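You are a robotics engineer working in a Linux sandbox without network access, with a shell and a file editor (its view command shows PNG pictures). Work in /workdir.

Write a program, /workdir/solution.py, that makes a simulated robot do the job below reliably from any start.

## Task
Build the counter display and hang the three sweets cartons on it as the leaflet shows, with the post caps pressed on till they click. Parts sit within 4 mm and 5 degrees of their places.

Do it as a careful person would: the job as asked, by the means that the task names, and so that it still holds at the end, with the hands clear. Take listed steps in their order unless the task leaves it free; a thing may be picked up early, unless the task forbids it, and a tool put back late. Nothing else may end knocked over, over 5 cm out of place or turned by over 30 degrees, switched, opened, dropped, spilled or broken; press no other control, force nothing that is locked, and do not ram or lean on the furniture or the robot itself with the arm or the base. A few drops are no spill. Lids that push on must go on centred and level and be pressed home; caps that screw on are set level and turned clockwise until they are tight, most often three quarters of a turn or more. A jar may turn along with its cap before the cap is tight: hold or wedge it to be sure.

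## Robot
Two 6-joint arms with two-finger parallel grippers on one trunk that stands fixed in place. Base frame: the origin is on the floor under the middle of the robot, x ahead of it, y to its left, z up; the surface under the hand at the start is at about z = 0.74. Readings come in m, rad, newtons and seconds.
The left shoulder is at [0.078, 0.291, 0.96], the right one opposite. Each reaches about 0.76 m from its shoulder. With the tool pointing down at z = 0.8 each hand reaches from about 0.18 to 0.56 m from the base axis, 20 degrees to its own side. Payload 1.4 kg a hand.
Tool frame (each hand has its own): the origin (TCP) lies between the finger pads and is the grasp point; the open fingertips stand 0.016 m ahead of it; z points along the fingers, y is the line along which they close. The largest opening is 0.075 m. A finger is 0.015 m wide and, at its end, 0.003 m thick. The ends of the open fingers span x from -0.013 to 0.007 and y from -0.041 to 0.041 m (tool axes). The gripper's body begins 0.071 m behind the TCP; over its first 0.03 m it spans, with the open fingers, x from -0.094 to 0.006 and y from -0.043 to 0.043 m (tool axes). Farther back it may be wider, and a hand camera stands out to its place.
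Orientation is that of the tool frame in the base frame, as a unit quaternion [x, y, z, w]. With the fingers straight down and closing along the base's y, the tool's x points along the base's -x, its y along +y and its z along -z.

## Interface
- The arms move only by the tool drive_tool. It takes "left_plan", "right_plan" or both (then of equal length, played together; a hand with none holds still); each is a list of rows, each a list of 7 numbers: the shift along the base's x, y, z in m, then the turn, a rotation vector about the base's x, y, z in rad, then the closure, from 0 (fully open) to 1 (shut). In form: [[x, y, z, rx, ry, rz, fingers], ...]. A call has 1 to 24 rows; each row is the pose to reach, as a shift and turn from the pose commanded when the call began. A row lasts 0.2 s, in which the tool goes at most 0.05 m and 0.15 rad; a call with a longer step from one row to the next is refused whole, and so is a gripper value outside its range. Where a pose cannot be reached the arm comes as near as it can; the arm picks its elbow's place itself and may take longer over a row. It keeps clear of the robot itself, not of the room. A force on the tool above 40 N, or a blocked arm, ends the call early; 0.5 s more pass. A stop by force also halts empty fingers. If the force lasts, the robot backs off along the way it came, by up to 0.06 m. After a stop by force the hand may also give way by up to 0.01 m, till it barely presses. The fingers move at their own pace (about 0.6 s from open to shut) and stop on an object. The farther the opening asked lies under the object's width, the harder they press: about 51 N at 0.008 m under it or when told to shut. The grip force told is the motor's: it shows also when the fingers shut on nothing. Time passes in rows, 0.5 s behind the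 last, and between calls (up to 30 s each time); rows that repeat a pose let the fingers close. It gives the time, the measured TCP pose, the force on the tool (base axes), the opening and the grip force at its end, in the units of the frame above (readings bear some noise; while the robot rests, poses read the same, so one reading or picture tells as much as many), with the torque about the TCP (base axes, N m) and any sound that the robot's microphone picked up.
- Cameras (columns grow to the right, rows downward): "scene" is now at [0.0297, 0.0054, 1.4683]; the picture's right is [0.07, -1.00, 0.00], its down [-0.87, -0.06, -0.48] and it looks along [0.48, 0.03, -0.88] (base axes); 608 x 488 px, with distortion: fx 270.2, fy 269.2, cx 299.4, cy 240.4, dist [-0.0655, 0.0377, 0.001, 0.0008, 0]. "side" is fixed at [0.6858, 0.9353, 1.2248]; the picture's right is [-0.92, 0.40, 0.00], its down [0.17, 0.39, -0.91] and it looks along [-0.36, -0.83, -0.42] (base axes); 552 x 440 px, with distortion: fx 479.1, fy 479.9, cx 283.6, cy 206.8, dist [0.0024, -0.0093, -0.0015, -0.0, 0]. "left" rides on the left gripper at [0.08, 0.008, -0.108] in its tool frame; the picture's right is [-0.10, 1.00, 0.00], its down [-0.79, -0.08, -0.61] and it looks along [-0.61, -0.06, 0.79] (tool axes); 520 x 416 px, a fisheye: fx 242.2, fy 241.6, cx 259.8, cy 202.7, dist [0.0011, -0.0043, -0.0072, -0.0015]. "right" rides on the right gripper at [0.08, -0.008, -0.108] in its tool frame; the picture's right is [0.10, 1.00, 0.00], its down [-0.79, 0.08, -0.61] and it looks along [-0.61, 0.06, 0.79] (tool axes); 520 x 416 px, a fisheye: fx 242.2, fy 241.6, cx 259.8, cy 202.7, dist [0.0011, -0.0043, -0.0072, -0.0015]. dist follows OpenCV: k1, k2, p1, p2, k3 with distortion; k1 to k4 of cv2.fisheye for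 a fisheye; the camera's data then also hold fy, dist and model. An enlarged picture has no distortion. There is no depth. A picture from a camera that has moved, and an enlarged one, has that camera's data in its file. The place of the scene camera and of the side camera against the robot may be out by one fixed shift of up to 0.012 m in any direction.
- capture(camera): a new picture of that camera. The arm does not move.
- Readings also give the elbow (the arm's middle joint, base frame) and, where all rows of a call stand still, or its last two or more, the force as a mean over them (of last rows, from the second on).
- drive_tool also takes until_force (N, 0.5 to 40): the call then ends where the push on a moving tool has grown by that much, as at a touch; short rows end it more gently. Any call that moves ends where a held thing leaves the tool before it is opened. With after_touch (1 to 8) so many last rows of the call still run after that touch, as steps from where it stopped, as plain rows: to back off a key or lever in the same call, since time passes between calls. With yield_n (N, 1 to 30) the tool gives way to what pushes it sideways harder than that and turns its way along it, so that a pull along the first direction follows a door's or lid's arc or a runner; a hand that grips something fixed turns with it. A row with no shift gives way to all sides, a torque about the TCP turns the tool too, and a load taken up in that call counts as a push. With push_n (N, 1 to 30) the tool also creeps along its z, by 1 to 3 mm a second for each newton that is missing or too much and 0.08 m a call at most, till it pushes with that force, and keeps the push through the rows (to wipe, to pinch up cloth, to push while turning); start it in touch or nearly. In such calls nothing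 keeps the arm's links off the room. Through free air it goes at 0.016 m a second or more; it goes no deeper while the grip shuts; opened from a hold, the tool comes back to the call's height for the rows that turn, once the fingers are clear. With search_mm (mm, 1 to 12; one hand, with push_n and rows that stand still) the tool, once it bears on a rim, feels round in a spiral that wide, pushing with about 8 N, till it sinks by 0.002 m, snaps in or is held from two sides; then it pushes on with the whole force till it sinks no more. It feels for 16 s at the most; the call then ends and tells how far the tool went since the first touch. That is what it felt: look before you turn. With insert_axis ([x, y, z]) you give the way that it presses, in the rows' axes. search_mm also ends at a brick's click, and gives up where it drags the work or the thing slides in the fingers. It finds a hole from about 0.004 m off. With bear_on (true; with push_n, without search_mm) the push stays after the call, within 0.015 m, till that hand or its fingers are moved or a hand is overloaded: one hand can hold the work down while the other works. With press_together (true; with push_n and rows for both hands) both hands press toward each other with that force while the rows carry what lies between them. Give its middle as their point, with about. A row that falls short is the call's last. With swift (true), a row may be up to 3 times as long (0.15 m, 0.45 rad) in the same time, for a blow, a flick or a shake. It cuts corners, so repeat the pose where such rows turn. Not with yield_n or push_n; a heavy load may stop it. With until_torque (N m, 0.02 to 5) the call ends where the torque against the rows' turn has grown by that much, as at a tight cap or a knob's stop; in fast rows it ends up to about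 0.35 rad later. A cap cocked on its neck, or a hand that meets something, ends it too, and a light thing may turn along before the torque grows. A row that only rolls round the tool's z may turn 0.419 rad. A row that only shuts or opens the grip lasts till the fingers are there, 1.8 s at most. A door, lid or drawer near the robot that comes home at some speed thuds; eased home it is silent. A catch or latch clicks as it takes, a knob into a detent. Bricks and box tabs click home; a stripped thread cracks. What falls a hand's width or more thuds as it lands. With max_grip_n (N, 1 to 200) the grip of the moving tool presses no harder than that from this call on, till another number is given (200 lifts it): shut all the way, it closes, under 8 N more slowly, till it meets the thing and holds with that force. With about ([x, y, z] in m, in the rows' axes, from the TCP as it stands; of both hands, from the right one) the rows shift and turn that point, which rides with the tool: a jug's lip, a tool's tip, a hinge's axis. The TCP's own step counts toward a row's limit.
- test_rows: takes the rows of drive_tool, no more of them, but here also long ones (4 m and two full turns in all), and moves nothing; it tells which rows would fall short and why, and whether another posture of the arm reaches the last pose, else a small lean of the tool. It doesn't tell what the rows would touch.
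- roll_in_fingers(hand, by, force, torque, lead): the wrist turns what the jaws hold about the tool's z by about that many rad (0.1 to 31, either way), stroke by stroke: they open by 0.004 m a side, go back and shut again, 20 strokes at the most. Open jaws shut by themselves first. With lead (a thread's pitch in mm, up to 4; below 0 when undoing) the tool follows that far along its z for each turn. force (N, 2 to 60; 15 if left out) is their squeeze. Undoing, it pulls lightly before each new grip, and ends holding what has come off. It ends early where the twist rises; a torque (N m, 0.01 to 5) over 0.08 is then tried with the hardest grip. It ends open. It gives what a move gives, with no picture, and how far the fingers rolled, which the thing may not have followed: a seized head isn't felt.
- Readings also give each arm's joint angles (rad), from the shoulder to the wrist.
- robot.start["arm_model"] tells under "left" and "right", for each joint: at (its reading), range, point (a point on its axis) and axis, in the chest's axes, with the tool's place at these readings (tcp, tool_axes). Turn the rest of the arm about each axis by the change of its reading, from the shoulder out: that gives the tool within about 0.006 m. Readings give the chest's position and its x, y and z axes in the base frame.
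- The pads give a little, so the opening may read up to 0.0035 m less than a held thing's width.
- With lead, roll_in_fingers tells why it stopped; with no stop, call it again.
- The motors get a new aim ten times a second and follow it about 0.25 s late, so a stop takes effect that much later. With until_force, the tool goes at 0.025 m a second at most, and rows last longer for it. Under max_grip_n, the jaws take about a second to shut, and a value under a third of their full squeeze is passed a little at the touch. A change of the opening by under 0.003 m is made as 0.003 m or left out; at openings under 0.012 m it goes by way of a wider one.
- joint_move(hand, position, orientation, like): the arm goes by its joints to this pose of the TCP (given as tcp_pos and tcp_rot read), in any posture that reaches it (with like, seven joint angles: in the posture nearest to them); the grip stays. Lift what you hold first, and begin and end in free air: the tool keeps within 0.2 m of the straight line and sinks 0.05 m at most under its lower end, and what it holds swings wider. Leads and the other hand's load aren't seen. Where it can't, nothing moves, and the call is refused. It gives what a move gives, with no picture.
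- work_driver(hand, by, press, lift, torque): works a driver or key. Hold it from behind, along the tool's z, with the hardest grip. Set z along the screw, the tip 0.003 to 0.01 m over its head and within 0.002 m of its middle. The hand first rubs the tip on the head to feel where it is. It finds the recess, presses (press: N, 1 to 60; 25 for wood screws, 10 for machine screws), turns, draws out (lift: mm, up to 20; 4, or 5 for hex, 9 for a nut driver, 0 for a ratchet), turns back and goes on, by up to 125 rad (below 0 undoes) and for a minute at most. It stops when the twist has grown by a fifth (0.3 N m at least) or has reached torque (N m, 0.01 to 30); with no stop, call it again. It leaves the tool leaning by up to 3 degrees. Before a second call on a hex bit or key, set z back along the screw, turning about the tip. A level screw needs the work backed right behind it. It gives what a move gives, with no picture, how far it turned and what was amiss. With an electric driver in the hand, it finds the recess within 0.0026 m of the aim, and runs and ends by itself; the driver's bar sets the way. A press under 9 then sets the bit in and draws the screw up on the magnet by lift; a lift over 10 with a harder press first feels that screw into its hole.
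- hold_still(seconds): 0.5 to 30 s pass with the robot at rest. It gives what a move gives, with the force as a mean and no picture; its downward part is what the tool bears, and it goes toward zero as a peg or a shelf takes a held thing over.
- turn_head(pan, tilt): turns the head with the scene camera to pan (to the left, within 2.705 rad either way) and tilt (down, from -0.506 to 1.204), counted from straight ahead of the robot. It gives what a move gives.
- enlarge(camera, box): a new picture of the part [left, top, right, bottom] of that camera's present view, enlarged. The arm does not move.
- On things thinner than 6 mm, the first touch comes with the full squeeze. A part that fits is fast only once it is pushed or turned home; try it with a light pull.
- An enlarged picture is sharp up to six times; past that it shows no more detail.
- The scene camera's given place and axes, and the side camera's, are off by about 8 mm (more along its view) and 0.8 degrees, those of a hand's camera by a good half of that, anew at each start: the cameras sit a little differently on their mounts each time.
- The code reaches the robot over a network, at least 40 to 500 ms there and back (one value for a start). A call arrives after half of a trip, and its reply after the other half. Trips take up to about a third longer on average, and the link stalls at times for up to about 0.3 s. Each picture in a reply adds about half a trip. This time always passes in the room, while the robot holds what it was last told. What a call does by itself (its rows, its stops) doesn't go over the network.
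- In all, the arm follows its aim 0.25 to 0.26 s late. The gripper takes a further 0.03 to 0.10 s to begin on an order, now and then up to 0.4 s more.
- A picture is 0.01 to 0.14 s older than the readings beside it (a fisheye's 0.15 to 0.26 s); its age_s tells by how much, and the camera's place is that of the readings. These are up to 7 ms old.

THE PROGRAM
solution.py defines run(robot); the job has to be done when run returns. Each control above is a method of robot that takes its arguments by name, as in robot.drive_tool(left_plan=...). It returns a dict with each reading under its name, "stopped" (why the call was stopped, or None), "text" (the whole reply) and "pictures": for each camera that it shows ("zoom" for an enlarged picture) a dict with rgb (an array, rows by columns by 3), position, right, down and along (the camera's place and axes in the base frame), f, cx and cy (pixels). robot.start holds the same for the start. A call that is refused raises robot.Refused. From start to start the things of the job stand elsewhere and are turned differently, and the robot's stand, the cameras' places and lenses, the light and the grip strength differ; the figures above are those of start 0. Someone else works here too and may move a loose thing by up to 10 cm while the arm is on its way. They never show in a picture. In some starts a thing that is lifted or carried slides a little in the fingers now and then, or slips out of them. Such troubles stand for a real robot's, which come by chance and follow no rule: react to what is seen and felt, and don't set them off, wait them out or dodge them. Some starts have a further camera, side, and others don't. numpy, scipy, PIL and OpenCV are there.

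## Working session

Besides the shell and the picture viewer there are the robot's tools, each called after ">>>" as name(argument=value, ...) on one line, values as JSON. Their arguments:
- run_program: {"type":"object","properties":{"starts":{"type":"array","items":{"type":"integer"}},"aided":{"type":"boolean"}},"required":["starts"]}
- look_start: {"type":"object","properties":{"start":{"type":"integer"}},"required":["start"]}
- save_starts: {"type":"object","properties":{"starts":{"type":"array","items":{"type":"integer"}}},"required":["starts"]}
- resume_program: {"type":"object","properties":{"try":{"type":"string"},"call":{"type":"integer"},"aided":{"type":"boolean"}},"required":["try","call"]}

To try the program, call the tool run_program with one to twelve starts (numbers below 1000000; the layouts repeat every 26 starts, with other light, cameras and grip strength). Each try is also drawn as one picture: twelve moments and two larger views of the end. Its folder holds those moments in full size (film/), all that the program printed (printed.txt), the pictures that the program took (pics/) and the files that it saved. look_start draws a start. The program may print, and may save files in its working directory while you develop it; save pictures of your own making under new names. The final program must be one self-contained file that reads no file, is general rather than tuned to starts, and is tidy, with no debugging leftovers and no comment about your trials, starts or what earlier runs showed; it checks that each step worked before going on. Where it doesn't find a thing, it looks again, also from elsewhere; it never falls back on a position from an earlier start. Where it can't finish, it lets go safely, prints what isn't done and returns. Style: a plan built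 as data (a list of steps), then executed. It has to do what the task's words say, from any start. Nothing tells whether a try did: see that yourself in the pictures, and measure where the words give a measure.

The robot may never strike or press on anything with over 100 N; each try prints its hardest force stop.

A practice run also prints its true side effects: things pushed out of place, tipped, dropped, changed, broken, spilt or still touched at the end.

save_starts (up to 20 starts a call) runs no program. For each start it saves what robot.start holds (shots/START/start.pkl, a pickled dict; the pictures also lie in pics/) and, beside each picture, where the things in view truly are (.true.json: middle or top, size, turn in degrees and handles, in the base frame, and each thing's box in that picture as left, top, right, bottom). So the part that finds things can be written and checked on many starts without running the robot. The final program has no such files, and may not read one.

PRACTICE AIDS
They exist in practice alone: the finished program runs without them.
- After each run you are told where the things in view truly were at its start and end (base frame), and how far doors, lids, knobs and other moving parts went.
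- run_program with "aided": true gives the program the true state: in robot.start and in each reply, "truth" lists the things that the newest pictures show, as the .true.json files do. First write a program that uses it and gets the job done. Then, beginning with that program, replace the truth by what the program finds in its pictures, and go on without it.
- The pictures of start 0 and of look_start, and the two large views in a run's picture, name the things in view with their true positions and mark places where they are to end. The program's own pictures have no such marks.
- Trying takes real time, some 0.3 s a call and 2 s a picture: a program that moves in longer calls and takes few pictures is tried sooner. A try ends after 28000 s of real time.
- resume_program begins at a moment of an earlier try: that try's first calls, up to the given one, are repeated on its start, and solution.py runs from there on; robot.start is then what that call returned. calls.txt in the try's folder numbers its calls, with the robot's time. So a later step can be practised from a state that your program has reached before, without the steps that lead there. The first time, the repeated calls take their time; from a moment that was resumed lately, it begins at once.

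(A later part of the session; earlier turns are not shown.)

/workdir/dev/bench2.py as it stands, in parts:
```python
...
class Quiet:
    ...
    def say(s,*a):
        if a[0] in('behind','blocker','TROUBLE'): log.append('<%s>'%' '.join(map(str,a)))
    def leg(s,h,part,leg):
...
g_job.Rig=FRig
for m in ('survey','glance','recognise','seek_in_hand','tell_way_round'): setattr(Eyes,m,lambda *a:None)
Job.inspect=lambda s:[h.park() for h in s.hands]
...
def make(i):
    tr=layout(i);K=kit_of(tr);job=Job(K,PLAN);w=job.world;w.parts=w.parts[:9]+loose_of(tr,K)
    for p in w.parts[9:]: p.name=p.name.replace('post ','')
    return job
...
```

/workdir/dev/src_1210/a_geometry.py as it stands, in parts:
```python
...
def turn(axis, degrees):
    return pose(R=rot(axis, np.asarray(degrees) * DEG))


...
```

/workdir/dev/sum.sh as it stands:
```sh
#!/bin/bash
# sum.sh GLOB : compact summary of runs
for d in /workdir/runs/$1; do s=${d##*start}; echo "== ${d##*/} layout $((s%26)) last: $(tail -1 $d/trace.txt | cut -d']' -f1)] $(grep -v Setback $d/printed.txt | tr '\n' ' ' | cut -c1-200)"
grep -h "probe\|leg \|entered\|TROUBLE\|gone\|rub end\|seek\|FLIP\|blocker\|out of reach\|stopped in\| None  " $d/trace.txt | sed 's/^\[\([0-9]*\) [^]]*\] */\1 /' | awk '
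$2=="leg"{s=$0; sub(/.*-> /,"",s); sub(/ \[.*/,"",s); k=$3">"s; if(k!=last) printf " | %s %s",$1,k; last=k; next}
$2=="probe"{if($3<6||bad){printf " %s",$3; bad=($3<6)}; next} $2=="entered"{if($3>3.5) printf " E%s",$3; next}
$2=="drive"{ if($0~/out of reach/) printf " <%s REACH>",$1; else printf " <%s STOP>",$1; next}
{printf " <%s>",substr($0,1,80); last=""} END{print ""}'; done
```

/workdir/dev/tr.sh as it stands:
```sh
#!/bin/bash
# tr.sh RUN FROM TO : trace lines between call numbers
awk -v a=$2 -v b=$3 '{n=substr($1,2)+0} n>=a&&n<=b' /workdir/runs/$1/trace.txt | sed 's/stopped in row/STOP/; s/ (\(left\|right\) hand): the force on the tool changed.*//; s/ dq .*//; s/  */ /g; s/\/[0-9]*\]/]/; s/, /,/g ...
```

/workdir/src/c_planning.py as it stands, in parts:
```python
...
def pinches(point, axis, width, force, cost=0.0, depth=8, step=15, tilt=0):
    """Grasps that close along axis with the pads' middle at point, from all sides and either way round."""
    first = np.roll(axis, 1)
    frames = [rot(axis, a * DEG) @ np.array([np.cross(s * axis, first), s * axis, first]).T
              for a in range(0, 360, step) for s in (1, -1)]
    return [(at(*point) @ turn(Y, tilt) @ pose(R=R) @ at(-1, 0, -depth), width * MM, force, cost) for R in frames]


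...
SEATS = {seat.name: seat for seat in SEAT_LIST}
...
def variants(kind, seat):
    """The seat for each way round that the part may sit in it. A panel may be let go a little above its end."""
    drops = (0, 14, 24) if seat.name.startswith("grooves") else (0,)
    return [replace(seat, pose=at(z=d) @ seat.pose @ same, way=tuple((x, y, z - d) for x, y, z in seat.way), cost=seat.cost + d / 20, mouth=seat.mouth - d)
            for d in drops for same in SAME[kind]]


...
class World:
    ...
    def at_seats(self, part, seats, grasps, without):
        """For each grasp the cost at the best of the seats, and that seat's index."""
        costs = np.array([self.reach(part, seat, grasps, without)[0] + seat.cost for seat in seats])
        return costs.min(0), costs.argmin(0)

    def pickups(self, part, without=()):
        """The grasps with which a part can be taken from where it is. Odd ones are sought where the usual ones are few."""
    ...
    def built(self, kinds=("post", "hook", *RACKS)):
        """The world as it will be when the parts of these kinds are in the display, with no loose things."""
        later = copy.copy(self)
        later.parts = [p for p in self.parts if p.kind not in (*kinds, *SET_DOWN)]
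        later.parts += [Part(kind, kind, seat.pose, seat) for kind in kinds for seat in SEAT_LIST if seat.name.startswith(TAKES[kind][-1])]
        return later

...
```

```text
TypeError: <lambda>() got an unexpected keyword argument 'far'
> <TROUBLE <lambda>() got an unexpected keyword argument 'far' BUG Traceback (most recent call last):
  File "/workdir/src/g_job.py", line 620, in execute
    getattr(self, step.action)(step)
    ~~~~~~~~~~~~~~~~~~~~~~~~~~^^^^^^
  File "/workdir/src/g_job.py", line 566, in place
    self.handler.get_rid(hand)
    ~~~~~~~~~~~~~~~~~~~~^^^^^^
  File "/workdir/src/g_job.py", line 452, in get_rid
    self.put(hand, leg)
    ~~~~~~~~^^^^^^^^^^^
  File "/workdir/src/g_job.py", line 400, in put
    way = self.line_up(hand, seat, nudge)
  File "/workdir/src/g_job.py", line 297, in line_up
    if self.eyes.present(hand):
       ~~~~~~~~~~~~~~~~~^^^^^^
  File "/workdir/src/g_job.py", line 210, in present
    if self.tell_way_round(part, self.check_hold(hand)):
                                 ~~~~~~~~~~~~~~~^^^^^^
  File "/workdir/src/g_job.py", line 176, in check_hold
    slid = (part.kind in TELLING_SIDE or poor and wide > 1) and self.seek_in_hand(hand, views, far=poor or not hand.shown)
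                                                                ~~~~~~~~~~~~~~~~~^^^^^^^^^^^^^^^^^^^^^^^^^^^^^^^^^^^^^^^^^
TypeError: <lambda>() got an unexpected keyword argument 'far'
> <TROUBLE <lambda>() got an unexpected keyword argument 'far' BUG Traceback (most recent call last):
  File "/workdir/src/g_job.py", line 620, in execute
    getattr(self, step.action)(step)
    ~~~~~~~~~~~~~~~~~~~~~~~~~~^^^^^^
  File "/workdir/src/g_job.py", line 566, in place
    self.handler.get_rid(hand)
    ~~~~~~~~~~~~~~~~~~~~^^^^^^
  File "/workdir/src/g_job.py", line 452, in get_rid
    self.put(hand, leg)
    ~~~~~~~~^^^^^^^^^^^
  File "/workdir/src/g_job.py", line 400, in put
    way = self.line_up(hand, seat, nudge)
  File "/workdir/src/g_job.py", line 297, in line_up
    if self.eyes.present(hand):
       ~~~~~~~~~~~~~~~~~^^^^^^
  File "/workdir/src/g_job.py", line 210, in present
    if self.tell_way_round(part, self.check_hold(hand)):
                                 ~~~~~~~~~~~~~~~^^^^^^
  File "/workdir/src/g_job.py", line 176, in check_hold
    slid = (part.kind in TELLING_SIDE or poor and wide > 1) and self.seek_in_hand(hand, views, far=poor or not hand.shown)
                                                                ~~~~~~~~~~~~~~~~~^^^^^^^^^^^^^^^^^^^^^^^^^^^^^^^^^^^^^^^^^
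TypeError: <lambda>() got an unexpected keyword argument 'far'
> UNDONE socket 0
1 (0.465 0.08) 5s rows 168s plain:l>air(6) <path 0s room 10 n4> <TROUBLE <lambda>() got an unexpected keyword argument 'far' BUG Traceback (most recent call last):
  File "/workdir/src/g_job.py", line 620, in execute
    getattr(self, step.action)(step)
    ~~~~~~~~~~~~~~~~~~~~~~~~~~^^^^^^
  File "/workdir/src/g_job.py", line 575, in place
    return self.handler.bring(part, goal, leg)
           ~~~~~~~~~~~~~~~~~~^^^^^^^^^^^^^^^^^
  File "/workdir/src/g_job.py", line 431, in bring
    self.pick(self.hands[leg.grasp.hand], part, leg.grasp)
    ~~~~~~~~~^^^^^^^^^^^^^^^^^^^^^^^^^^^^^^^^^^^^^^^^^^^^^
  File "/workdir/src/g_job.py", line 275, in pick
    self.eyes.present(hand) or self.eyes.check_hold(hand)
    ~~~~~~~~~~~~~~~~~^^^^^^
  File "/workdir/src/g_job.py", line 210, in present
    if self.tell_way_round(part, self.check_hold(hand)):
                                 ~~~~~~~~~~~~~~~^^^^^^
  File "/workdir/src/g_job.py", line 176, in check_hold
    slid = (part.kind in TELLING_SIDE or poor and wide > 1) and self.seek_in_hand(hand, views, far=poor or not hand.shown)
                                                                ~~~~~~~~~~~~~~~~~^^^^^^^^^^^^^^^^^^^^^^^^^^^^^^^^^^^^^^^^^
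TypeError: <lambda>() got an unexpected keyword argument 'far'
> <TROUBLE <lambda>() got an unexpected keyword argument 'far' BUG Traceback (most recent call last):
  File "/workdir/src/g_job.py", line 620, in execute
    getattr(self, step.action)(step)
    ~~~~~~~~~~~~~~~~~~~~~~~~~~^^^^^^
  File "/workdir/src/g_job.py", line 575, in place
    return self.handler.bring(part, goal, leg)
           ~~~~~~~~~~~~~~~~~~^^^^^^^^^^^^^^^^^
  File "/workdir/src/g_job.py", line 422, in bring
    self.eyes.present(hand)
    ~~~~~~~~~~~~~~~~~^^^^^^
  File "/workdir/src/g_job.py", line 210, in present
    if self.tell_way_round(part, self.check_hold(hand)):
                                 ~~~~~~~~~~~~~~~^^^^^^
  File "/workdir/src/g_job.py", line 176, in check_hold
    slid = (part.kind in TELLING_SIDE or poor and wide > 1) and self.seek_in_hand(hand, views, far=poor or not hand.shown)
                                                                ~~~~~~~~~~~~~~~~~^^^^^^^^^^^^^^^^^^^^^^^^^^^^^^^^^^^^^^^^^
TypeError: <lambda>() got an unexpected keyword argument 'far'
> <TROUBLE <lambda>() got an unexpected keyword argument 'far' BUG Traceback (most recent call last):
  File "/workdir/src/g_job.py", line 620, in execute
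    getattr(self, step.action)(step)
    ~~~~~~~~~~~~~~~~~~~~~~~~~~^^^^^^
  File "/workdir/src/g_job.py", line 575, in place
    return self.handler.bring(part, goal, leg)
           ~~~~~~~~~~~~~~~~~~^^^^^^^^^^^^^^^^^
  File "/workdir/src/g_job.py", line 422, in bring
    self.eyes.present(hand)
    ~~~~~~~~~~~~~~~~~^^^^^^
  File "/workdir/src/g_job.py", line 210, in present
    if self.tell_way_round(part, self.check_hold(hand)):
                                 ~~~~~~~~~~~~~~~^^^^^^
  File "/workdir/src/g_job.py", line 176, in check_hold
    slid = (part.kind in TELLING_SIDE or poor and wide > 1) and self.seek_in_hand(hand, views, far=poor or not hand.shown)
                                                                ~~~~~~~~~~~~~~~~~^^^^^^^^^^^^^^^^^^^^^^^^^^^^^^^^^^^^^^^^^
TypeError: <lambda>() got an unexpected keyword argument 'far'
> <TROUBLE <lambda>() got an unexpected keyword argument 'far' BUG Traceback (most recent call last):
  File "/workdir/src/g_job.py", line 620, in execute
    getattr(self, step.action)(step)
    ~~~~~~~~~~~~~~~~~~~~~~~~~~^^^^^^
  File "/workdir/src/g_job.py", line 575, in place
    return self.handler.bring(part, goal, leg)
           ~~~~~~~~~~~~~~~~~~^^^^^^^^^^^^^^^^^
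  File "/workdir/src/g_job.py", line 422, in bring
    self.eyes.present(hand)
    ~~~~~~~~~~~~~~~~~^^^^^^
  File "/workdir/src/g_job.py", line 210, in present
    if self.tell_way_round(part, self.check_hold(hand)):
                                 ~~~~~~~~~~~~~~~^^^^^^
  File "/workdir/src/g_job.py", line 176, in check_hold
    slid = (part.kind in TELLING_SIDE or poor and wide > 1) and self.seek_in_hand(hand, views, far=poor or not hand.shown)
                                                                ~~~~~~~~~~~~~~~~~^^^^^^^^^^^^^^^^^^^^^^^^^^^^^^^^^^^^^^^^^
TypeError: <lambda>() got an unexpected keyword argument 'far'
> <TROUBLE <lambda>() got an unexpected keyword argument 'far' BUG Traceback (most recent call last):
  File "/workdir/src/g_job.py", line 620, in execute
    getattr(self, step.action)(step)
    ~~~~~~~~~~~~~~~~~~~~~~~~~~^^^^^^
  File "/workdir/src/g_job.py", line 575, in place
    return self.handler.bring(part, goal, leg)
           ~~~~~~~~~~~~~~~~~~^^^^^^^^^^^^^^^^^
  File "/workdir/src/g_job.py", line 422, in bring
    self.eyes.present(hand)
    ~~~~~~~~~~~~~~~~~^^^^^^
  File "/workdir/src/g_job.py", line 210, in present
    if self.tell_way_round(part, self.check_hold(hand)):
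                                 ~~~~~~~~~~~~~~~^^^^^^
  File "/workdir/src/g_job.py", line 176, in check_hold
    slid = (part.kind in TELLING_SIDE or poor and wide > 1) and self.seek_in_hand(hand, views, far=poor or not hand.shown)
                                                                ~~~~~~~~~~~~~~~~~^^^^^^^^^^^^^^^^^^^^^^^^^^^^^^^^^^^^^^^^^
TypeError: <lambda>() got an unexpected keyword argument 'far'
< truncated lines 270-1535 >
...       ~~~~~~~~~~~~~~~~~^^^^^^^^^^^^^^^^^^^^^^^^^^^^^^^^^^^^^^^^^
TypeError: <lambda>() got an unexpected keyword argument 'far'
> <TROUBLE <lambda>() got an unexpected keyword argument 'far' BUG Traceback (most recent call last):
  File "/workdir/src/g_job.py", line 620, in execute
    getattr(self, step.action)(step)
    ~~~~~~~~~~~~~~~~~~~~~~~~~~^^^^^^
  File "/workdir/src/g_job.py", line 575, in place
    return self.handler.bring(part, goal, leg)
           ~~~~~~~~~~~~~~~~~~^^^^^^^^^^^^^^^^^
  File "/workdir/src/g_job.py", line 422, in bring
    self.eyes.present(hand)
    ~~~~~~~~~~~~~~~~~^^^^^^
  File "/workdir/src/g_job.py", line 210, in present
    if self.tell_way_round(part, self.check_hold(hand)):
                                 ~~~~~~~~~~~~~~~^^^^^^
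  File "/workdir/src/g_job.py", line 176, in check_hold
    slid = (part.kind in TELLING_SIDE or poor and wide > 1) and self.seek_in_hand(hand, views, far=poor or not hand.shown)
                                                                ~~~~~~~~~~~~~~~~~^^^^^^^^^^^^^^^^^^^^^^^^^^^^^^^^^^^^^^^^^
TypeError: <lambda>() got an unexpected keyword argument 'far'
> <TROUBLE <lambda>() got an unexpected keyword argument 'far' BUG Traceback (most recent call last):
  File "/workdir/src/g_job.py", line 620, in execute
    getattr(self, step.action)(step)
    ~~~~~~~~~~~~~~~~~~~~~~~~~~^^^^^^
  File "/workdir/src/g_job.py", line 575, in place
    return self.handler.bring(part, goal, leg)
           ~~~~~~~~~~~~~~~~~~^^^^^^^^^^^^^^^^^
  File "/workdir/src/g_job.py", line 422, in bring
    self.eyes.present(hand)
    ~~~~~~~~~~~~~~~~~^^^^^^
  File "/workdir/src/g_job.py", line 210, in present
    if self.tell_way_round(part, self.check_hold(hand)):
                                 ~~~~~~~~~~~~~~~^^^^^^
  File "/workdir/src/g_job.py", line 176, in check_hold
    slid = (part.kind in TELLING_SIDE or poor and wide > 1) and self.seek_in_hand(hand, views, far=poor or not hand.shown)
                                                                ~~~~~~~~~~~~~~~~~^^^^^^^^^^^^^^^^^^^^^^^^^^^^^^^^^^^^^^^^^
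TypeError: <lambda>() got an unexpected keyword argument 'far'
> <TROUBLE <lambda>() got an unexpected keyword argument 'far' BUG Traceback (most recent call last):
  File "/workdir/src/g_job.py", line 620, in execute
    getattr(self, step.action)(step)
    ~~~~~~~~~~~~~~~~~~~~~~~~~~^^^^^^
  File "/workdir/src/g_job.py", line 575, in place
    return self.handler.bring(part, goal, leg)
           ~~~~~~~~~~~~~~~~~~^^^^^^^^^^^^^^^^^
  File "/workdir/src/g_job.py", line 422, in bring
    self.eyes.present(hand)
    ~~~~~~~~~~~~~~~~~^^^^^^
  File "/workdir/src/g_job.py", line 210, in present
    if self.tell_way_round(part, self.check_hold(hand)):
                                 ~~~~~~~~~~~~~~~^^^^^^
  File "/workdir/src/g_job.py", line 176, in check_hold
    slid = (part.kind in TELLING_SIDE or poor and wide > 1) and self.seek_in_hand(hand, views, far=poor or not hand.shown)
                                                                ~~~~~~~~~~~~~~~~~^^^^^^^^^^^^^^^^^^^^^^^^^^^^^^^^^^^^^^^^^
TypeError: <lambda>() got an unexpected keyword argument 'far'
> <TROUBLE <lambda>() got an unexpected keyword argument 'far' BUG Traceback (most recent call last):
  File "/workdir/src/g_job.py", line 620, in execute
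    getattr(self, step.action)(step)
    ~~~~~~~~~~~~~~~~~~~~~~~~~~^^^^^^
  File "/workdir/src/g_job.py", line 575, in place
    return self.handler.bring(part, goal, leg)
           ~~~~~~~~~~~~~~~~~~^^^^^^^^^^^^^^^^^
  File "/workdir/src/g_job.py", line 422, in bring
    self.eyes.present(hand)
    ~~~~~~~~~~~~~~~~~^^^^^^
  File "/workdir/src/g_job.py", line 210, in present
    if self.tell_way_round(part, self.check_hold(hand)):
                                 ~~~~~~~~~~~~~~~^^^^^^
  File "/workdir/src/g_job.py", line 176, in check_hold
    slid = (part.kind in TELLING_SIDE or poor and wide > 1) and self.seek_in_hand(hand, views, far=poor or not hand.shown)
                                                                ~~~~~~~~~~~~~~~~~^^^^^^^^^^^^^^^^^^^^^^^^^^^^^^^^^^^^^^^^^
TypeError: <lambda>() got an unexpected keyword argument 'far'
> <TROUBLE <lambda>() got an unexpected keyword argument 'far' BUG Traceback (most recent call last):
  File "/workdir/src/g_job.py", line 620, in execute
    getattr(self, step.action)(step)
    ~~~~~~~~~~~~~~~~~~~~~~~~~~^^^^^^
  File "/workdir/src/g_job.py", line 575, in place
    return self.handler.bring(part, goal, leg)
           ~~~~~~~~~~~~~~~~~~^^^^^^^^^^^^^^^^^
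  File "/workdir/src/g_job.py", line 422, in bring
    self.eyes.present(hand)
    ~~~~~~~~~~~~~~~~~^^^^^^
  File "/workdir/src/g_job.py", line 210, in present
    if self.tell_way_round(part, self.check_hold(hand)):
                                 ~~~~~~~~~~~~~~~^^^^^^
  File "/workdir/src/g_job.py", line 176, in check_hold
    slid = (part.kind in TELLING_SIDE or poor and wide > 1) and self.seek_in_hand(hand, views, far=poor or not hand.shown)
                                                                ~~~~~~~~~~~~~~~~~^^^^^^^^^^^^^^^^^^^^^^^^^^^^^^^^^^^^^^^^^
TypeError: <lambda>() got an unexpected keyword argument 'far'
> UNDONE notch 0
6 (0.415 0.08) 6s rows 96s <behind cap 2.3 4.8 5.0> <TROUBLE <lambda>() got an unexpected keyword argument 'far' BUG Traceback (most recent call last):
  File "/workdir/src/g_job.py", line 620, in execute
    getattr(self, step.action)(step)
    ~~~~~~~~~~~~~~~~~~~~~~~~~~^^^^^^
  File "/workdir/src/g_job.py", line 569, in place
    self.clear_behind()
    ~~~~~~~~~~~~~~~~~^^
  File "/workdir/src/g_job.py", line 529, in clear_behind
    self.put_aside(part)
    ~~~~~~~~~~~~~~^^^^^^
  File "/workdir/src/g_job.py", line 518, in put_aside
    self.handler.bring(part, leg.seat, leg)
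    ~~~~~~~~~~~~~~~~~~^^^^^^^^^^^^^^^^^^^^^
  File "/workdir/src/g_job.py", line 431, in bring
    self.pick(self.hands[leg.grasp.hand], part, leg.grasp)
    ~~~~~~~~~^^^^^^^^^^^^^^^^^^^^^^^^^^^^^^^^^^^^^^^^^^^^^
  File "/workdir/src/g_job.py", line 275, in pick
    self.eyes.present(hand) or self.eyes.check_hold(hand)
    ~~~~~~~~~~~~~~~~~^^^^^^
  File "/workdir/src/g_job.py", line 210, in present
    if self.tell_way_round(part, self.check_hold(hand)):
                                 ~~~~~~~~~~~~~~~^^^^^^
  File "/workdir/src/g_job.py", line 176, in check_hold
    slid = (part.kind in TELLING_SIDE or poor and wide > 1) and self.seek_in_hand(hand, views, far=poor or not hand.shown)
                                                                ~~~~~~~~~~~~~~~~~^^^^^^^^^^^^^^^^^^^^^^^^^^^^^^^^^^^^^^^^^
TypeError: <lambda>() got an unexpected keyword argument 'far'
> <TROUBLE <lambda>() got an unexpected keyword argument 'far' BUG Traceback (most recent call last):
  File "/workdir/src/g_job.py", line 620, in execute
    getattr(self, step.action)(step)
    ~~~~~~~~~~~~~~~~~~~~~~~~~~^^^^^^
  File "/workdir/src/g_job.py", line 566, in place
    self.handler.get_rid(hand)
    ~~~~~~~~~~~~~~~~~~~~^^^^^^
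  File "/workdir/src/g_job.py", line 452, in get_rid
    self.put(hand, leg)
    ~~~~~~~~^^^^^^^^^^^
  File "/workdir/src/g_job.py", line 400, in put
    way = self.line_up(hand, seat, nudge)
  File "/workdir/src/g_job.py", line 297, in line_up
    if self.eyes.present(hand):
       ~~~~~~~~~~~~~~~~~^^^^^^
  File "/workdir/src/g_job.py", line 210, in present
    if self.tell_way_round(part, self.check_hold(hand)):
                                 ~~~~~~~~~~~~~~~^^^^^^
  File "/workdir/src/g_job.py", line 176, in check_hold
    slid = (part.kind in TELLING_SIDE or poor and wide > 1) and self.seek_in_hand(hand, views, far=poor or not hand.shown)
                                                                ~~~~~~~~~~~~~~~~~^^^^^^^^^^^^^^^^^^^^^^^^^^^^^^^^^^^^^^^^^
TypeError: <lambda>() got an unexpected keyword argument 'far'
> <TROUBLE <lambda>() got an unexpected keyword argument 'far' BUG Traceback (most recent call last):
  File "/workdir/src/g_job.py", line 620, in execute
    getattr(self, step.action)(step)
    ~~~~~~~~~~~~~~~~~~~~~~~~~~^^^^^^
  File "/workdir/src/g_job.py", line 566, in place
    self.handler.get_rid(hand)
    ~~~~~~~~~~~~~~~~~~~~^^^^^^
  File "/workdir/src/g_job.py", line 452, in get_rid
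    self.put(hand, leg)
    ~~~~~~~~^^^^^^^^^^^
  File "/workdir/src/g_job.py", line 400, in put
    way = self.line_up(hand, seat, nudge)
  File "/workdir/src/g_job.py", line 297, in line_up
    if self.eyes.present(hand):
       ~~~~~~~~~~~~~~~~~^^^^^^
  File "/workdir/src/g_job.py", line 210, in present
    if self.tell_way_round(part, self.check_hold(hand)):
                                 ~~~~~~~~~~~~~~~^^^^^^
  File "/workdir/src/g_job.py", line 176, in check_hold
    slid = (part.kind in TELLING_SIDE or poor and wide > 1) and self.seek_in_hand(hand, views, far=poor or not hand.shown)
                                                                ~~~~~~~~~~~~~~~~~^^^^^^^^^^^^^^^^^^^^^^^^^^^^^^^^^^^^^^^^^
TypeError: <lambda>() got an unexpected keyword argument 'far'
> <TROUBLE <lambda>() got an unexpected keyword argument 'far' BUG Traceback (most recent call last):
  File "/workdir/src/g_job.py", line 620, in execute
    getattr(self, step.action)(step)
    ~~~~~~~~~~~~~~~~~~~~~~~~~~^^^^^^
  File "/workdir/src/g_job.py", line 566, in place
    self.handler.get_rid(hand)
    ~~~~~~~~~~~~~~~~~~~~^^^^^^
  File "/workdir/src/g_job.py", line 452, in get_rid
    self.put(hand, leg)
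    ~~~~~~~~^^^^^^^^^^^
  File "/workdir/src/g_job.py", line 400, in put
    way = self.line_up(hand, seat, nudge)
  File "/workdir/src/g_job.py", line 297, in line_up
    if self.eyes.present(hand):
       ~~~~~~~~~~~~~~~~~^^^^^^
  File "/workdir/src/g_job.py", line 210, in present
    if self.tell_way_round(part, self.check_hold(hand)):
                                 ~~~~~~~~~~~~~~~^^^^^^
  File "/workdir/src/g_job.py", line 176, in check_hold
    slid = (part.kind in TELLING_SIDE or poor and wide > 1) and self.seek_in_hand(hand, views, far=poor or not hand.shown)
                                                                ~~~~~~~~~~~~~~~~~^^^^^^^^^^^^^^^^^^^^^^^^^^^^^^^^^^^^^^^^^
TypeError: <lambda>() got an unexpected keyword argument 'far'
> <TROUBLE <lambda>() got an unexpected keyword argument 'far' BUG Traceback (most recent call last):
  File "/workdir/src/g_job.py", line 620, in execute
    getattr(self, step.action)(step)
    ~~~~~~~~~~~~~~~~~~~~~~~~~~^^^^^^
  File "/workdir/src/g_job.py", line 566, in place
    self.handler.get_rid(hand)
    ~~~~~~~~~~~~~~~~~~~~^^^^^^
  File "/workdir/src/g_job.py", line 452, in get_rid
    self.put(hand, leg)
    ~~~~~~~~^^^^^^^^^^^
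  File "/workdir/src/g_job.py", line 400, in put
    way = self.line_up(hand, seat, nudge)
  File "/workdir/src/g_job.py", line 297, in line_up
    if self.eyes.present(hand):
       ~~~~~~~~~~~~~~~~~^^^^^^
  File "/workdir/src/g_job.py", line 210, in present
    if self.tell_way_round(part, self.check_hold(hand)):
                                 ~~~~~~~~~~~~~~~^^^^^^
  File "/workdir/src/g_job.py", line 176, in check_hold
    slid = (part.kind in TELLING_SIDE or poor and wide > 1) and self.seek_in_hand(hand, views, far=poor or not hand.shown)
                                                                ~~~~~~~~~~~~~~~~~^^^^^^^^^^^^^^^^^^^^^^^^^^^^^^^^^^^^^^^^^
TypeError: <lambda>() got an unexpected keyword argument 'far'
> <TROUBLE <lambda>() got an unexpected keyword argument 'far' BUG Traceback (most recent call last):
  File "/workdir/src/g_job.py", line 620, in execute
    getattr(self, step.action)(step)
    ~~~~~~~~~~~~~~~~~~~~~~~~~~^^^^^^
  File "/workdir/src/g_job.py", line 566, in place
    self.handler.get_rid(hand)
    ~~~~~~~~~~~~~~~~~~~~^^^^^^
  File "/workdir/src/g_job.py", line 452, in get_rid
    self.put(hand, leg)
    ~~~~~~~~^^^^^^^^^^^
  File "/workdir/src/g_job.py", line 400, in put
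    way = self.line_up(hand, seat, nudge)
  File "/workdir/src/g_job.py", line 297, in line_up
    if self.eyes.present(hand):
       ~~~~~~~~~~~~~~~~~^^^^^^
  File "/workdir/src/g_job.py", line 210, in present
    if self.tell_way_round(part, self.check_hold(hand)):
                                 ~~~~~~~~~~~~~~~^^^^^^
  File "/workdir/src/g_job.py", line 176, in check_hold
    slid = (part.kind in TELLING_SIDE or poor and wide > 1) and self.seek_in_hand(hand, views, far=poor or not hand.shown)
                                                                ~~~~~~~~~~~~~~~~~^^^^^^^^^^^^^^^^^^^^^^^^^^^^^^^^^^^^^^^^^
TypeError: <lambda>() got an unexpected keyword argument 'far'
> <TROUBLE <lambda>() got an unexpected keyword argument 'far' BUG Traceback (most recent call last):
  File "/workdir/src/g_job.py", line 620, in execute
    getattr(self, step.action)(step)
    ~~~~~~~~~~~~~~~~~~~~~~~~~~^^^^^^
  File "/workdir/src/g_job.py", line 566, in place
    self.handler.get_rid(hand)
    ~~~~~~~~~~~~~~~~~~~~^^^^^^
  File "/workdir/src/g_job.py", line 452, in get_rid
    self.put(hand, leg)
    ~~~~~~~~^^^^^^^^^^^
  File "/workdir/src/g_job.py", line 400, in put
    way = self.line_up(hand, seat, nudge)
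  File "/workdir/src/g_job.py", line 297, in line_up
    if self.eyes.present(hand):
       ~~~~~~~~~~~~~~~~~^^^^^^
  File "/workdir/src/g_job.py", line 210, in present
    if self.tell_way_round(part, self.check_hold(hand)):
                                 ~~~~~~~~~~~~~~~^^^^^^
  File "/workdir/src/g_job.py", line 176, in check_hold
    slid = (part.kind in TELLING_SIDE or poor and wide > 1) and self.seek_in_hand(hand, views, far=poor or not hand.shown)
                                                                ~~~~~~~~~~~~~~~~~^^^^^^^^^^^^^^^^^^^^^^^^^^^^^^^^^^^^^^^^^
TypeError: <lambda>() got an unexpected keyword argument 'far'
> <TROUBLE <lambda>() got an unexpected keyword argument 'far' BUG Traceback (most recent call last):
  File "/workdir/src/g_job.py", line 620, in execute
    getattr(self, step.action)(step)
    ~~~~~~~~~~~~~~~~~~~~~~~~~~^^^^^^
  File "/workdir/src/g_job.py", line 566, in place
    self.handler.get_rid(hand)
    ~~~~~~~~~~~~~~~~~~~~^^^^^^
  File "/workdir/src/g_job.py", line 452, in get_rid
    self.put(hand, leg)
    ~~~~~~~~^^^^^^^^^^^
  File "/workdir/src/g_job.py", line 400, in put
    way = self.line_up(hand, seat, nudge)
  File "/workdir/src/g_job.py", line 297, in line_up
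    if self.eyes.present(hand):
       ~~~~~~~~~~~~~~~~~^^^^^^
  File "/workdir/src/g_job.py", line 210, in present
    if self.tell_way_round(part, self.check_hold(hand)):
                                 ~~~~~~~~~~~~~~~^^^^^^
  File "/workdir/src/g_job.py", line 176, in check_hold
    slid = (part.kind in TELLING_SIDE or poor and wide > 1) and self.seek_in_hand(hand, views, far=poor or not hand.shown)
                                                                ~~~~~~~~~~~~~~~~~^^^^^^^^^^^^^^^^^^^^^^^^^^^^^^^^^^^^^^^^^
TypeError: <lambda>() got an unexpected keyword argument 'far'
> UNDONE socket 0
```

```bash
cd /workdir/dev; sed -i "s/setattr(Eyes,m,lambda \*a:None)/setattr(Eyes,m,lambda *a,**k:None)/; s/log.append('<%s>'%' '.join(map(str,a)))/log.append('<%s>'%' '.join(map(str,a)).replace('\\\\n',' ')[-160:])/" bench2.py; (OMP_NUM_THREADS=1 timeout 560 python3 bench2.py 0 1 2 3 4 5 > /tmp/b1.txt 2>&1 & OMP_NUM_THREADS=1 timeout 560 python3 bench2.py 8 9 25 17 7 6 > /tmp/b2.txt 2>&1; wait; cat /tmp/b1.txt /tmp/b2.txt | sed 's/<path[^>]*>//g; s/<behind[^>]*>//g' | tr -s ' ' | cut -c1-220 | head -14)
```

```text
0 (0.415 0.08) 12s rows 498s cap:l>table(4) plain:l>air(7) hook:r>notch 1(5) hook:r>air(7) cap:l>top 0(6) pink:r>table(7) 
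1 (0.465 0.08) 9s rows 452s plain:l>air(6) sign:l>air(7) cap:l>table(7) cap:r>top 1(4) 
2 (0.515 0.08) 12s rows 506s plain:l>air(7) hook:r>air(7) sign:l>air(8) cap:r>table(7) yellow:r>table(10) 
3 (0.515 0.08) 13s rows 520s plain:l>air(6) hook:r>rail 0(6) sign:l>air(8) cap:r>table(13) red:r>table(6) 
4 (0.415 -0.07) 8s rows 459s plain:l>air(7) yellow:r>table(7) 
5 (0.415 0.08) 10s rows 507s plain:l>air(7) hook:r>rail 0(6) cap:l>table(7) red:r>table(6) 
8 (0.515 0.13) 8s rows 506s plain:l>air(7) hook:r>air(8) sign:l>air(7) cap:l>table(7) 
9 (0.515 -0.02) 11s rows 522s cap:r>table(5) plain:l>air(6) sign:l>air(7) cap:r>table(7) yellow:r>table(6) 
25 (0.515 -0.02) 11s rows 548s plain:l>air(6) hook:r>rail 0(6) sign:l>air(7) cap:l>table(7) red:r>table(6) yellow:r>table(7) 
17 (0.465 0.03) 13s rows 522s plain:l>air(6) sign:l>air(7) cap:r>table(7) cap:r>table(7) pink:r>table(8) 
7 (0.415 0.08) 15s rows 511s plain:l>air(7) hook:r>rail 0(6) cap:r>table(10) red:l>table(6) 
6 (0.415 0.08) 12s rows 542s cap:r>table(6) plain:l>air(8) hook:r>rail 0(6) red:r>table(6) yellow:l>table(7) 
```

```bash
cd /workdir/dev; cat > h1.py <<'E'
from bench2 import *
import c_planning
for i in (0,2,3,5,8,25,7,1):
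    job=make(i);w=job.world.built(('post','plain','notched'));w.parts+=[];row=[]
    for lean in (2,3.5,4.5):
        c_planning.HOOK_LEAN=at(0.8,0,-17)@turn(Y,lean)@at(z=17);r=[]
        for k in range(3):
            part=[p for p in w.parts if p.kind=='hook'][k];st=w.pickups(part);c=w.at_seats(part,variants('hook',SEATS['notch %d'%k]),st,[p for p in w.parts if p.kind=='hook'])[0]+st.cost
            r.append('%.1f'%c.min())
        row.append('/'.join(r))
    print(i,w.kit[:2,3].round(2),*row)
E
python3 h1.py 2>&1 | tail -9
```

```text
0 [0.42 0.08] 1.5/2.1/2.5 1.5/2.2/2.5 1.5/2.5/2.5
2 [0.52 0.08] 1.6/1.6/1.6 1.6/1.6/1.6 1.6/1.6/1.6
3 [0.52 0.08] 1.6/1.6/1.6 1.6/1.6/1.6 1.6/1.6/1.6
5 [0.42 0.08] 1.5/2.1/2.5 1.5/2.2/2.5 1.5/2.5/2.5
8 [0.52 0.13] 1.5/1.7/1.7 1.5/2.0/1.7 1.5/2.2/1.7
25 [ 0.52 -0.02] 1.6/1.3/1.5 1.6/1.4/1.5 1.7/1.4/1.5
7 [0.42 0.08] 1.5/2.1/2.5 1.5/2.2/2.5 1.5/2.5/2.5
1 [0.46 0.08] 1.5/1.6/2.1 1.5/1.6/2.1 1.5/1.6/2.1
```

>>> run_program(starts=[162,163,173], aided=true)

```text
start 162: the program ran to its end; ended at 810 s after 552 calls; force stops 0; side effects: none; picture: runs/020_start162/film.png
truly, at the start (base frame, m): grooved post middle [0.51, -0.15, 0.874], turned -90.0 degrees; grooved post middle [0.51, -0.24, 0.874], turned -90.0 degrees; plain pegboard middle [0.385, 0.395, 0.784], turned -90.0 degrees; notched pegboard middle [0.475, 0.395, 0.791], turned -90.0 degrees; header sign middle [0.295, 0.395, 0.774], turned -90.0 degrees; display hook middle [0.388, -0.14, 0.781], turned -90.0 degrees; red sweets carton middle [0.274, 0.002, 0.797], turned -138.0 degrees; display hook middle [0.388, -0.21, 0.781], turned -90.0 degrees; yellow sweets carton middle [0.291, -0.078, 0.797], turned -61.0 degrees; display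 hook middle [0.388, -0.28, 0.781], turned -90.0 degrees; pink sweets carton middle [0.267, -0.353, 0.797], turned 2.0 degrees; post cap middle [0.213, -0.083, 0.757], turned -140.0 degrees; post cap middle [0.581, -0.02, 0.752], turned -79.0 degrees; stand board middle [0.385, 0.08, 0.769], turned -90.0 degrees; stand foot middle [0.415, 0.08, 0.771], turned -90.0 degrees
truly, at the end (base frame, m): grooved post middle [0.439, 0.2, 0.884], turned -90.0 degrees; grooved post middle [0.439, -0.04, 0.884], turned -90.0 degrees; plain pegboard middle [0.439, 0.08, 0.829], turned 90.0 degrees; notched pegboard middle [0.438, 0.081, 0.906], turned -90.0 degrees; header sign middle [0.437, 0.081, 0.974], turned 90.0 degrees; display hook middle [0.41, 0.151, 0.922], turned -90.0 degrees; red sweets carton middle [0.404, 0.152, 0.872], turned 91.0 degrees; display hook middle [0.41, 0.082, 0.922], turned -90.0 degrees; yellow sweets carton middle [0.403, 0.082, 0.872], turned 91.0 degrees; display hook middle [0.41, 0.011, 0.922], turned -90.0 degrees; pink sweets carton middle [0.404, 0.01, 0.872], turned 90.0 degrees; post cap middle [0.437, 0.2, 1.009], turned -89.0 degrees; post cap middle [0.437, -0.04, 1.009], turned -90.0 degrees

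start 163: the program ran to its end; ended at 1174 s after 665 calls; force stops 0; side effects: none; picture: runs/020_start163/film.png
truly, at the start (base frame, m): grooved post middle [0.51, -0.15, 0.874], turned -90.0 degrees; grooved post middle [0.51, -0.24, 0.874], turned -90.0 degrees; plain pegboard middle [0.385, 0.395, 0.784], turned -90.0 degrees; notched pegboard middle [0.475, 0.395, 0.791], turned -90.0 degrees; header sign middle [0.295, 0.395, 0.774], turned -90.0 degrees; display hook middle [0.388, -0.14, 0.781], turned -90.0 degrees; red sweets carton middle [0.246, -0.052, 0.797], turned 55.0 degrees; display hook middle [0.388, -0.21, 0.781], turned -90.0 degrees; yellow sweets carton middle [0.357, -0.326, 0.797], turned 5.0 degrees; display hook middle [0.388, -0.28, 0.781], turned -90.0 degrees; pink sweets carton middle [0.525, -0.316, 0.797], turned -159.0 degrees; post cap middle [0.187, 0.374, 0.752], turned 87.0 degrees; post cap middle [0.479, -0.196, 0.757], turned -37.0 degrees; stand board middle [0.385, 0.08, 0.769], turned -90.0 degrees; stand foot middle [0.415, 0.08, 0.771], turned -90.0 degrees
truly, at the end (base frame, m): grooved post middle [0.438, 0.2, 0.884], turned -90.0 degrees; grooved post middle [0.439, -0.04, 0.884], turned -90.0 degrees; plain pegboard middle [0.44, 0.079, 0.829], turned 90.0 degrees; notched pegboard middle [0.438, 0.08, 0.906], turned -90.0 degrees; header sign middle [0.438, 0.079, 0.974], turned 90.0 degrees; display hook middle [0.41, 0.15, 0.922], turned -90.0 degrees; red sweets carton middle [0.402, 0.15, 0.872], turned -94.0 degrees; display hook middle [0.41, 0.079, 0.922], turned -90.0 degrees; yellow sweets carton middle [0.402, 0.079, 0.872], turned 91.0 degrees; display hook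 middle [0.41, 0.01, 0.922], turned -90.0 degrees; pink sweets carton middle [0.403, 0.01, 0.872], turned -90.0 degrees; post cap middle [0.437, 0.2, 1.009], turned -90.0 degrees; post cap middle [0.437, -0.04, 1.009], turned -91.0 degrees
Setback: the yellow carton does not get any nearer.

start 173: the program ran to its end; ended at 718 s after 494 calls; force stops 0; side effects: none; picture: runs/020_start173/film.png
truly, at the start (base frame, m): grooved post middle [0.56, -0.2, 0.874], turned -90.0 degrees; grooved post middle [0.56, -0.29, 0.874], turned -90.0 degrees; plain pegboard middle [0.435, 0.345, 0.784], turned -90.0 degrees; notched pegboard middle [0.525, 0.345, 0.791], turned -90.0 degrees; header sign middle [0.345, 0.345, 0.774], turned -90.0 degrees; display hook middle [0.438, -0.19, 0.781], turned -90.0 degrees; red sweets carton middle [0.528, -0.378, 0.797], turned 46.0 degrees; display hook middle [0.438, -0.26, 0.781], turned -90.0 degrees; yellow sweets carton middle [0.286, -0.071, 0.797], turned 145.0 degrees; display hook middle [0.438, -0.33, 0.781], turned -90.0 degrees; pink sweets carton middle [0.681, -0.253, 0.757], turned -90.0 degrees; post cap middle [0.244, -0.244, 0.752], turned 91.0 degrees; post cap middle [0.342, -0.165, 0.757], turned 117.0 degrees; stand board middle [0.435, 0.03, 0.769], turned -90.0 degrees; stand foot middle [0.465, 0.03, 0.771], turned -90.0 degrees
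truly, at the end (base frame, m): grooved post middle [0.489, 0.15, 0.884], turned -90.0 degrees; grooved post middle [0.489, -0.09, 0.884], turned -90.0 degrees; plain pegboard middle [0.49, 0.03, 0.829], turned 90.0 degrees; notched pegboard middle [0.489, 0.03, 0.906], turned -90.0 degrees; header sign middle [0.488, 0.03, 0.974], turned -90.0 degrees; display hook middle [0.461, 0.1, 0.922], turned -90.0 degrees; red sweets carton middle [0.454, 0.101, 0.872], turned 90.0 degrees; display hook middle [0.461, 0.029, 0.922], turned -90.0 degrees; yellow sweets carton middle [0.451, 0.029, 0.872], turned -91.0 degrees; display hook middle [0.461, -0.04, 0.922], turned -90.0 degrees; pink sweets carton middle [0.453, -0.04, 0.872], turned -90.0 degrees; post cap middle [0.488, -0.09, 1.009], turned 90.0 degrees; post cap middle [0.488, 0.15, 1.009], turned -90.0 degrees
```

```bash
cd /workdir; dev/sum.sh '020*' | cut -c1-1100; grep -h -A2 "present hook" runs/020_start16[23]/trace.txt | grep -v "^--\|present" | sed 's/cam\[[^]]*\]//; s/\/[0-9]*\]/]/' | cut -c1-130 | head -14; grep -h "astride\|way round" runs/020*/trace.txt | cut -d']' -f2- | tr -s ' ' | tr '\n' ';' | sed 's/way round//g; s/astride/A/g' | cut -c1-1600
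```

```text
== 020_start162 layout 6 last: [552 810/935] 
 <11 way round -0.50 0.00 -0.50 FLIP> | 30 cap>table <42 way round -1.50 0.00 -1.23 FLIP> | 45 cap>table | 81 post>socket 0 | 105 post>socket 1 | 126 plain>air | 156 plain>grooves plain | 170 notched>grooves notched | 198 hook>notch 0 <220 seek in hand 0.60 0.72 [-1. -0.  3.  0. -3. -0.]> | 227 hook>notch 1 | 254 hook>rail 0 | 281 hook>notch 2 | 306 sign>grooves sign | 332 cap>table | 351 cap>top 0 | 392 cap>top 1 5.6 | 437 red>table | 455 red>peg 0 | 480 yellow>table | 500 yellow>peg 1 | 529 pink>peg 2
== 020_start163 layout 7 last: [665 1173/1216] 
 <11 found cap None  v0.28 m0.22(t63) v0.30 m0.21(t63) v0.14 m0.21(t90)> | 30 post>socket 0 | 54 post>socket 1 | 77 plain>air | 110 plain>grooves plain | 124 notched>grooves notched | 153 hook>notch 0 | 178 hook>notch 1 | 203 hook>rail 0 | 231 hook>notch 2 | 257 sign>grooves sign <278 REACH> | 293 cap>top 0 | 297 cap>table | 317 cap>top 0 0.6 6.3 | 356 cap>table | 377 cap>top 1 | 418 red>table | 440 red>peg 0 | 465 yellow>peg 1 | 476 yellow>table | 484 yellow>peg 1 | 494 yellow>table | 502 yellow>peg 1 | 511 yellow>table | 519 yellow>peg 1 | 529 yellow>table | 537 yellow>peg 1 | 549 yellow>table | 557 yellow>peg 1 | 569 yellow>table <576 TROUBLE the yellow carton does not get any nearer > | 579 yellow>peg 1 | 590 yellow>table | 597 yellow>peg 1 | 619 pink>peg 2 | 632 pink>table | 640 pink>peg 2
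== 020_start173 layout 17 last: [494 718/838] 
 | 30 post>socket 0 | 54 post>socket 1 | 80 plain>air | 107 plain>grooves plain | 123 notched>grooves notched | 151 hook>notch 0 | 178 hook>notch 1 | 205 hook>notch 2 | 231 sign>air | 256 sign>grooves sign | 272 cap>table | 290 cap>top 0 | 336 cap>table <352 seek in hand 0.58 0.68 [-3.  2.  5. 25.  3. 12.]> | 355 cap>table | 362 cap>top 1 | 402 red>peg 0 | 426 yellow>peg 1 | 450 pink>table | 469 pink>peg 2
[211 336] look052 l m0.62/266  | hook q0.57 d[1.7 0.1 1.8 -0.0 -1.4 -0.6] ERR[0.7, 0.7, 0.3] yaw3 tilt 94/94
[211 336] holds 0.64 0.66 [-0.  0.  0. -0. -0. -0.]
[241 376] look058 r m0.55/464  | hook q0.52 d[-0.8 -0.1 0.4 1.4 -0.4 0.2] ERR[0.8, 1.6, 0.9] yaw-0 tilt 32/33
[241 376] holds 0.60 0.60 [ 0. -0. -0.  0.  0.  0.]
[266 409] look063 r m0.59/648  | hook q0.59 d[-0.3 1.3 1.9 -0.9 0.8 -0.4] ERR[-0.8, -0.4, -1.2] yaw1 tilt 69/68
[266 409] holds 0.68 0.67 [-0. -0.  0.  0. -0. -0.]
[293 450] look068 l m0.58/541  | hook q0.53 d[2.7 0.1 1.3 -0.9 -1.2 -0.6] ERR[1.1, -1.4, -0.4] yaw-0 tilt 23/22
[293 450] holds 0.63 0.63 [ 0. -0.  0. -0.  0. -0.]
[165 315] look039 l m0.60/252  | hook q0.58 d[0.6 0.6 0.9 -1.4 0.0 -0.2] ERR[1.3, -0.4, -0.5] yaw-1 tilt 11/11
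[165 315] holds 0.68 0.68 [ 0.  0.  0. -0.  1.  0.]
[191 359] look044 r m0.57/474  | hook q0.45 d[0.7 0.7 1.6 1.1 -1.3 0.1] ERR[0.0, 1.6, 1.4] yaw-1 tilt 28/29
[191 359] holds 0.52 0.52 [ 0. -0. -0.  0.  1.  0.]
[215 400] look049 r m0.59/570  | hook q0.58 d[-1.3 2.5 0.7 -0.7 1.1 -0.4] ERR[-0.4, -0.5, -1.1] yaw1 tilt 79/78
[215 400] holds 0.68 0.68 [-0. -0.  0. -0.  0. -0.]
  0.14 0.00 0.14 ;  -0.50 0.00 -0.50 FLIP;  0.23 0.00 0.37 ;  0.00 -0.50 1.00 ;  -0.10 0.00 0.27 ;  -1.50 0.00 -1.23 FLIP;  0.00 0.98 0.25 ;  0.00 -1.00 1.25 ;  0.98 0.00 2.23 ;  0.84 0.00 2.14 ;  0.89 0.00 2.19 ; A [ 3.1 -16.7]; A [ 3.7 -16.4]; A [ 4.8 -18. ]; A [ 5.3 -17. ];  0.00 -1.50 2.50 ;  0.00 -0.17 1.47 ;  0.00 -1.00 2.30 ;  0.00 -2.00 3.30 ;  0.00 -2.00 3.30 ;  1.11 0.00 2.41 ;  0.46 0.00 1.76 ;  0.00 -1.00 1.00 ;  0.00 -1.00 2.00 ;  0.00 0.00 0.00 ; A [ 4.2 -16.8]; A [ 5. -16.7]; A [ 5.5 -17. ]; A [ 4.2 -16.8];  0.00 0.00 0.00 ;  0.00 0.00 0.00 ;  0.00 -1.00 1.00 ;  0.00 -1.00 2.00 ;  0.00 0.00 1.30 ;  -0.00 0.00 1.30 ;  0.00 -1.50 2.80 ;  0.00 -0.65 1.95 ;  0.00 -1.00 2.30 ;  0.00 -1.00 2.30 ;  0.00 -1.00 2.30 ;  0.00 0.00 0.00 ;  0.00 0.00 0.00 ;  0.00 0.00 0.00 ;  0.00 0.00 0.00 ; A [ 3. -16.8]; A [ 4.1 -16.5]; A [ 4.7 -16.9];  0.00 -1.00 1.00 ;  0.00 -2.00 3.00 ;  0.00 -1.00 2.30 ;  0.00 -1.00 2.30 ;  0.00 -1.00 2.30 ;  0.00 -1.50 1.50 ;  0.00 -1.00 2.29 ;  0.00 -0.55 1.85 ;  0.00 -0.50 1.80 ;  0.00 -1.00 2.30 ;  0.00 -0.73 2.03 ;
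```

```bash
cd /workdir; dev/tr.sh 020_start163 465 504 200 | grep -v "miss\|drive" | sed 's/cam\[[^]]*\]//' | head -30; dev/tr.sh 020_start163 276 279 260 | head -5
```

```text
[465 843] leg yellow carton 3.1 right at [3.0,0.0,43.0] z [-0.64,0.0,-0.77] w52 -> peg 1 [-12.0,0.0,76.0]
[470 854] look099 r m0.64/101 
[470 854] found yellow carton [-58.0,-406.0,48.0] ERR[-0.2,-0.1,0.2] yaw0 tilt 0/0 v0.73 m0.64(t0) v0.73 m0.64(t0) v0.67 m0.65(t0)
[476 866] look101 r m0.69/191  | carton q0.67 d[-1.2 -0.8 1.9 -0.2 -0.3 -0.6] ERR[-0.6,-0.9,0.3] yaw-1 tilt 0/0
[476 866] leg yellow carton 6.8 right at [4.0,1.0,41.0] z [-0.65,-0.0,-0.76] w52 -> table [-157.0,12.0,0.0]
[479 879] entered 0.5
[484 882] look102 r m0.58/164 
[484 882] found yellow carton [-155.0,9.0,48.0] ERR[-0.5,-0.6,0.3] yaw-0 tilt 0/0 v0.85 m0.47(t0) v0.85 m0.47(t0) v0.85 m0.47(t0)
[484 882] leg yellow carton 3.0 right at [3.0,0.0,43.0] z [-0.64,0.0,-0.77] w52 -> peg 1 [-12.0,0.0,76.0]
[488 887] look104 r m0.58/168 
[488 887] found yellow carton [-154.0,9.0,48.0] ERR[-0.5,-0.6,0.3] yaw-0 tilt 0/0 v0.79 m0.53(t0) v0.79 m0.53(t0) v0.79 m0.51(t0)
[494 899] look106 r m0.62/235  | carton q0.62 d[-1.9 -0.7 0.9 -0.0 0.7 -0.9] ERR[-0.2,0.4,0.3] yaw-1 tilt 0/0
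[494 899] leg yellow carton 6.8 right at [5.0,1.0,42.0] z [-0.63,-0.01,-0.77] w52 -> table [-157.0,12.0,0.0]
[497 906] entered 1.1
[502 910] look107 r m0.60/164 
[502 910] found yellow carton [-155.0,10.0,48.0] ERR[-0.4,-0.3,0.2] yaw0 tilt 0/0 v0.86 m0.52(t0) v0.86 m0.52(t0) v0.86 m0.52(t0)
[502 910] leg yellow carton 3.0 right at [3.0,0.0,43.0] z [-0.64,0.0,-0.77] w52 -> peg 1 [-12.0,0.0,76.0]
[276 506] miss l 2 [-0.9,-1.6,0.2] [0.0,-0.6,-0.3]
[277 508] miss l 2 [-0.2,-0.5,-0.5] [-0.3,-0.2,-0.1]
[278 509] drive left 2 {} F [-0.1,-0.5,-0.2] w 0.0051 50.9 left hand out of reach,approached as far as the arm can: row 1 (row 1: joint 4 at its end (1 is at the shoulder); short by 0.004 m and 0.017 rad)
[278 509] miss l 2 [-0.2,-0.5,-0.5] [-0.3,-0.2,-0.1]
```

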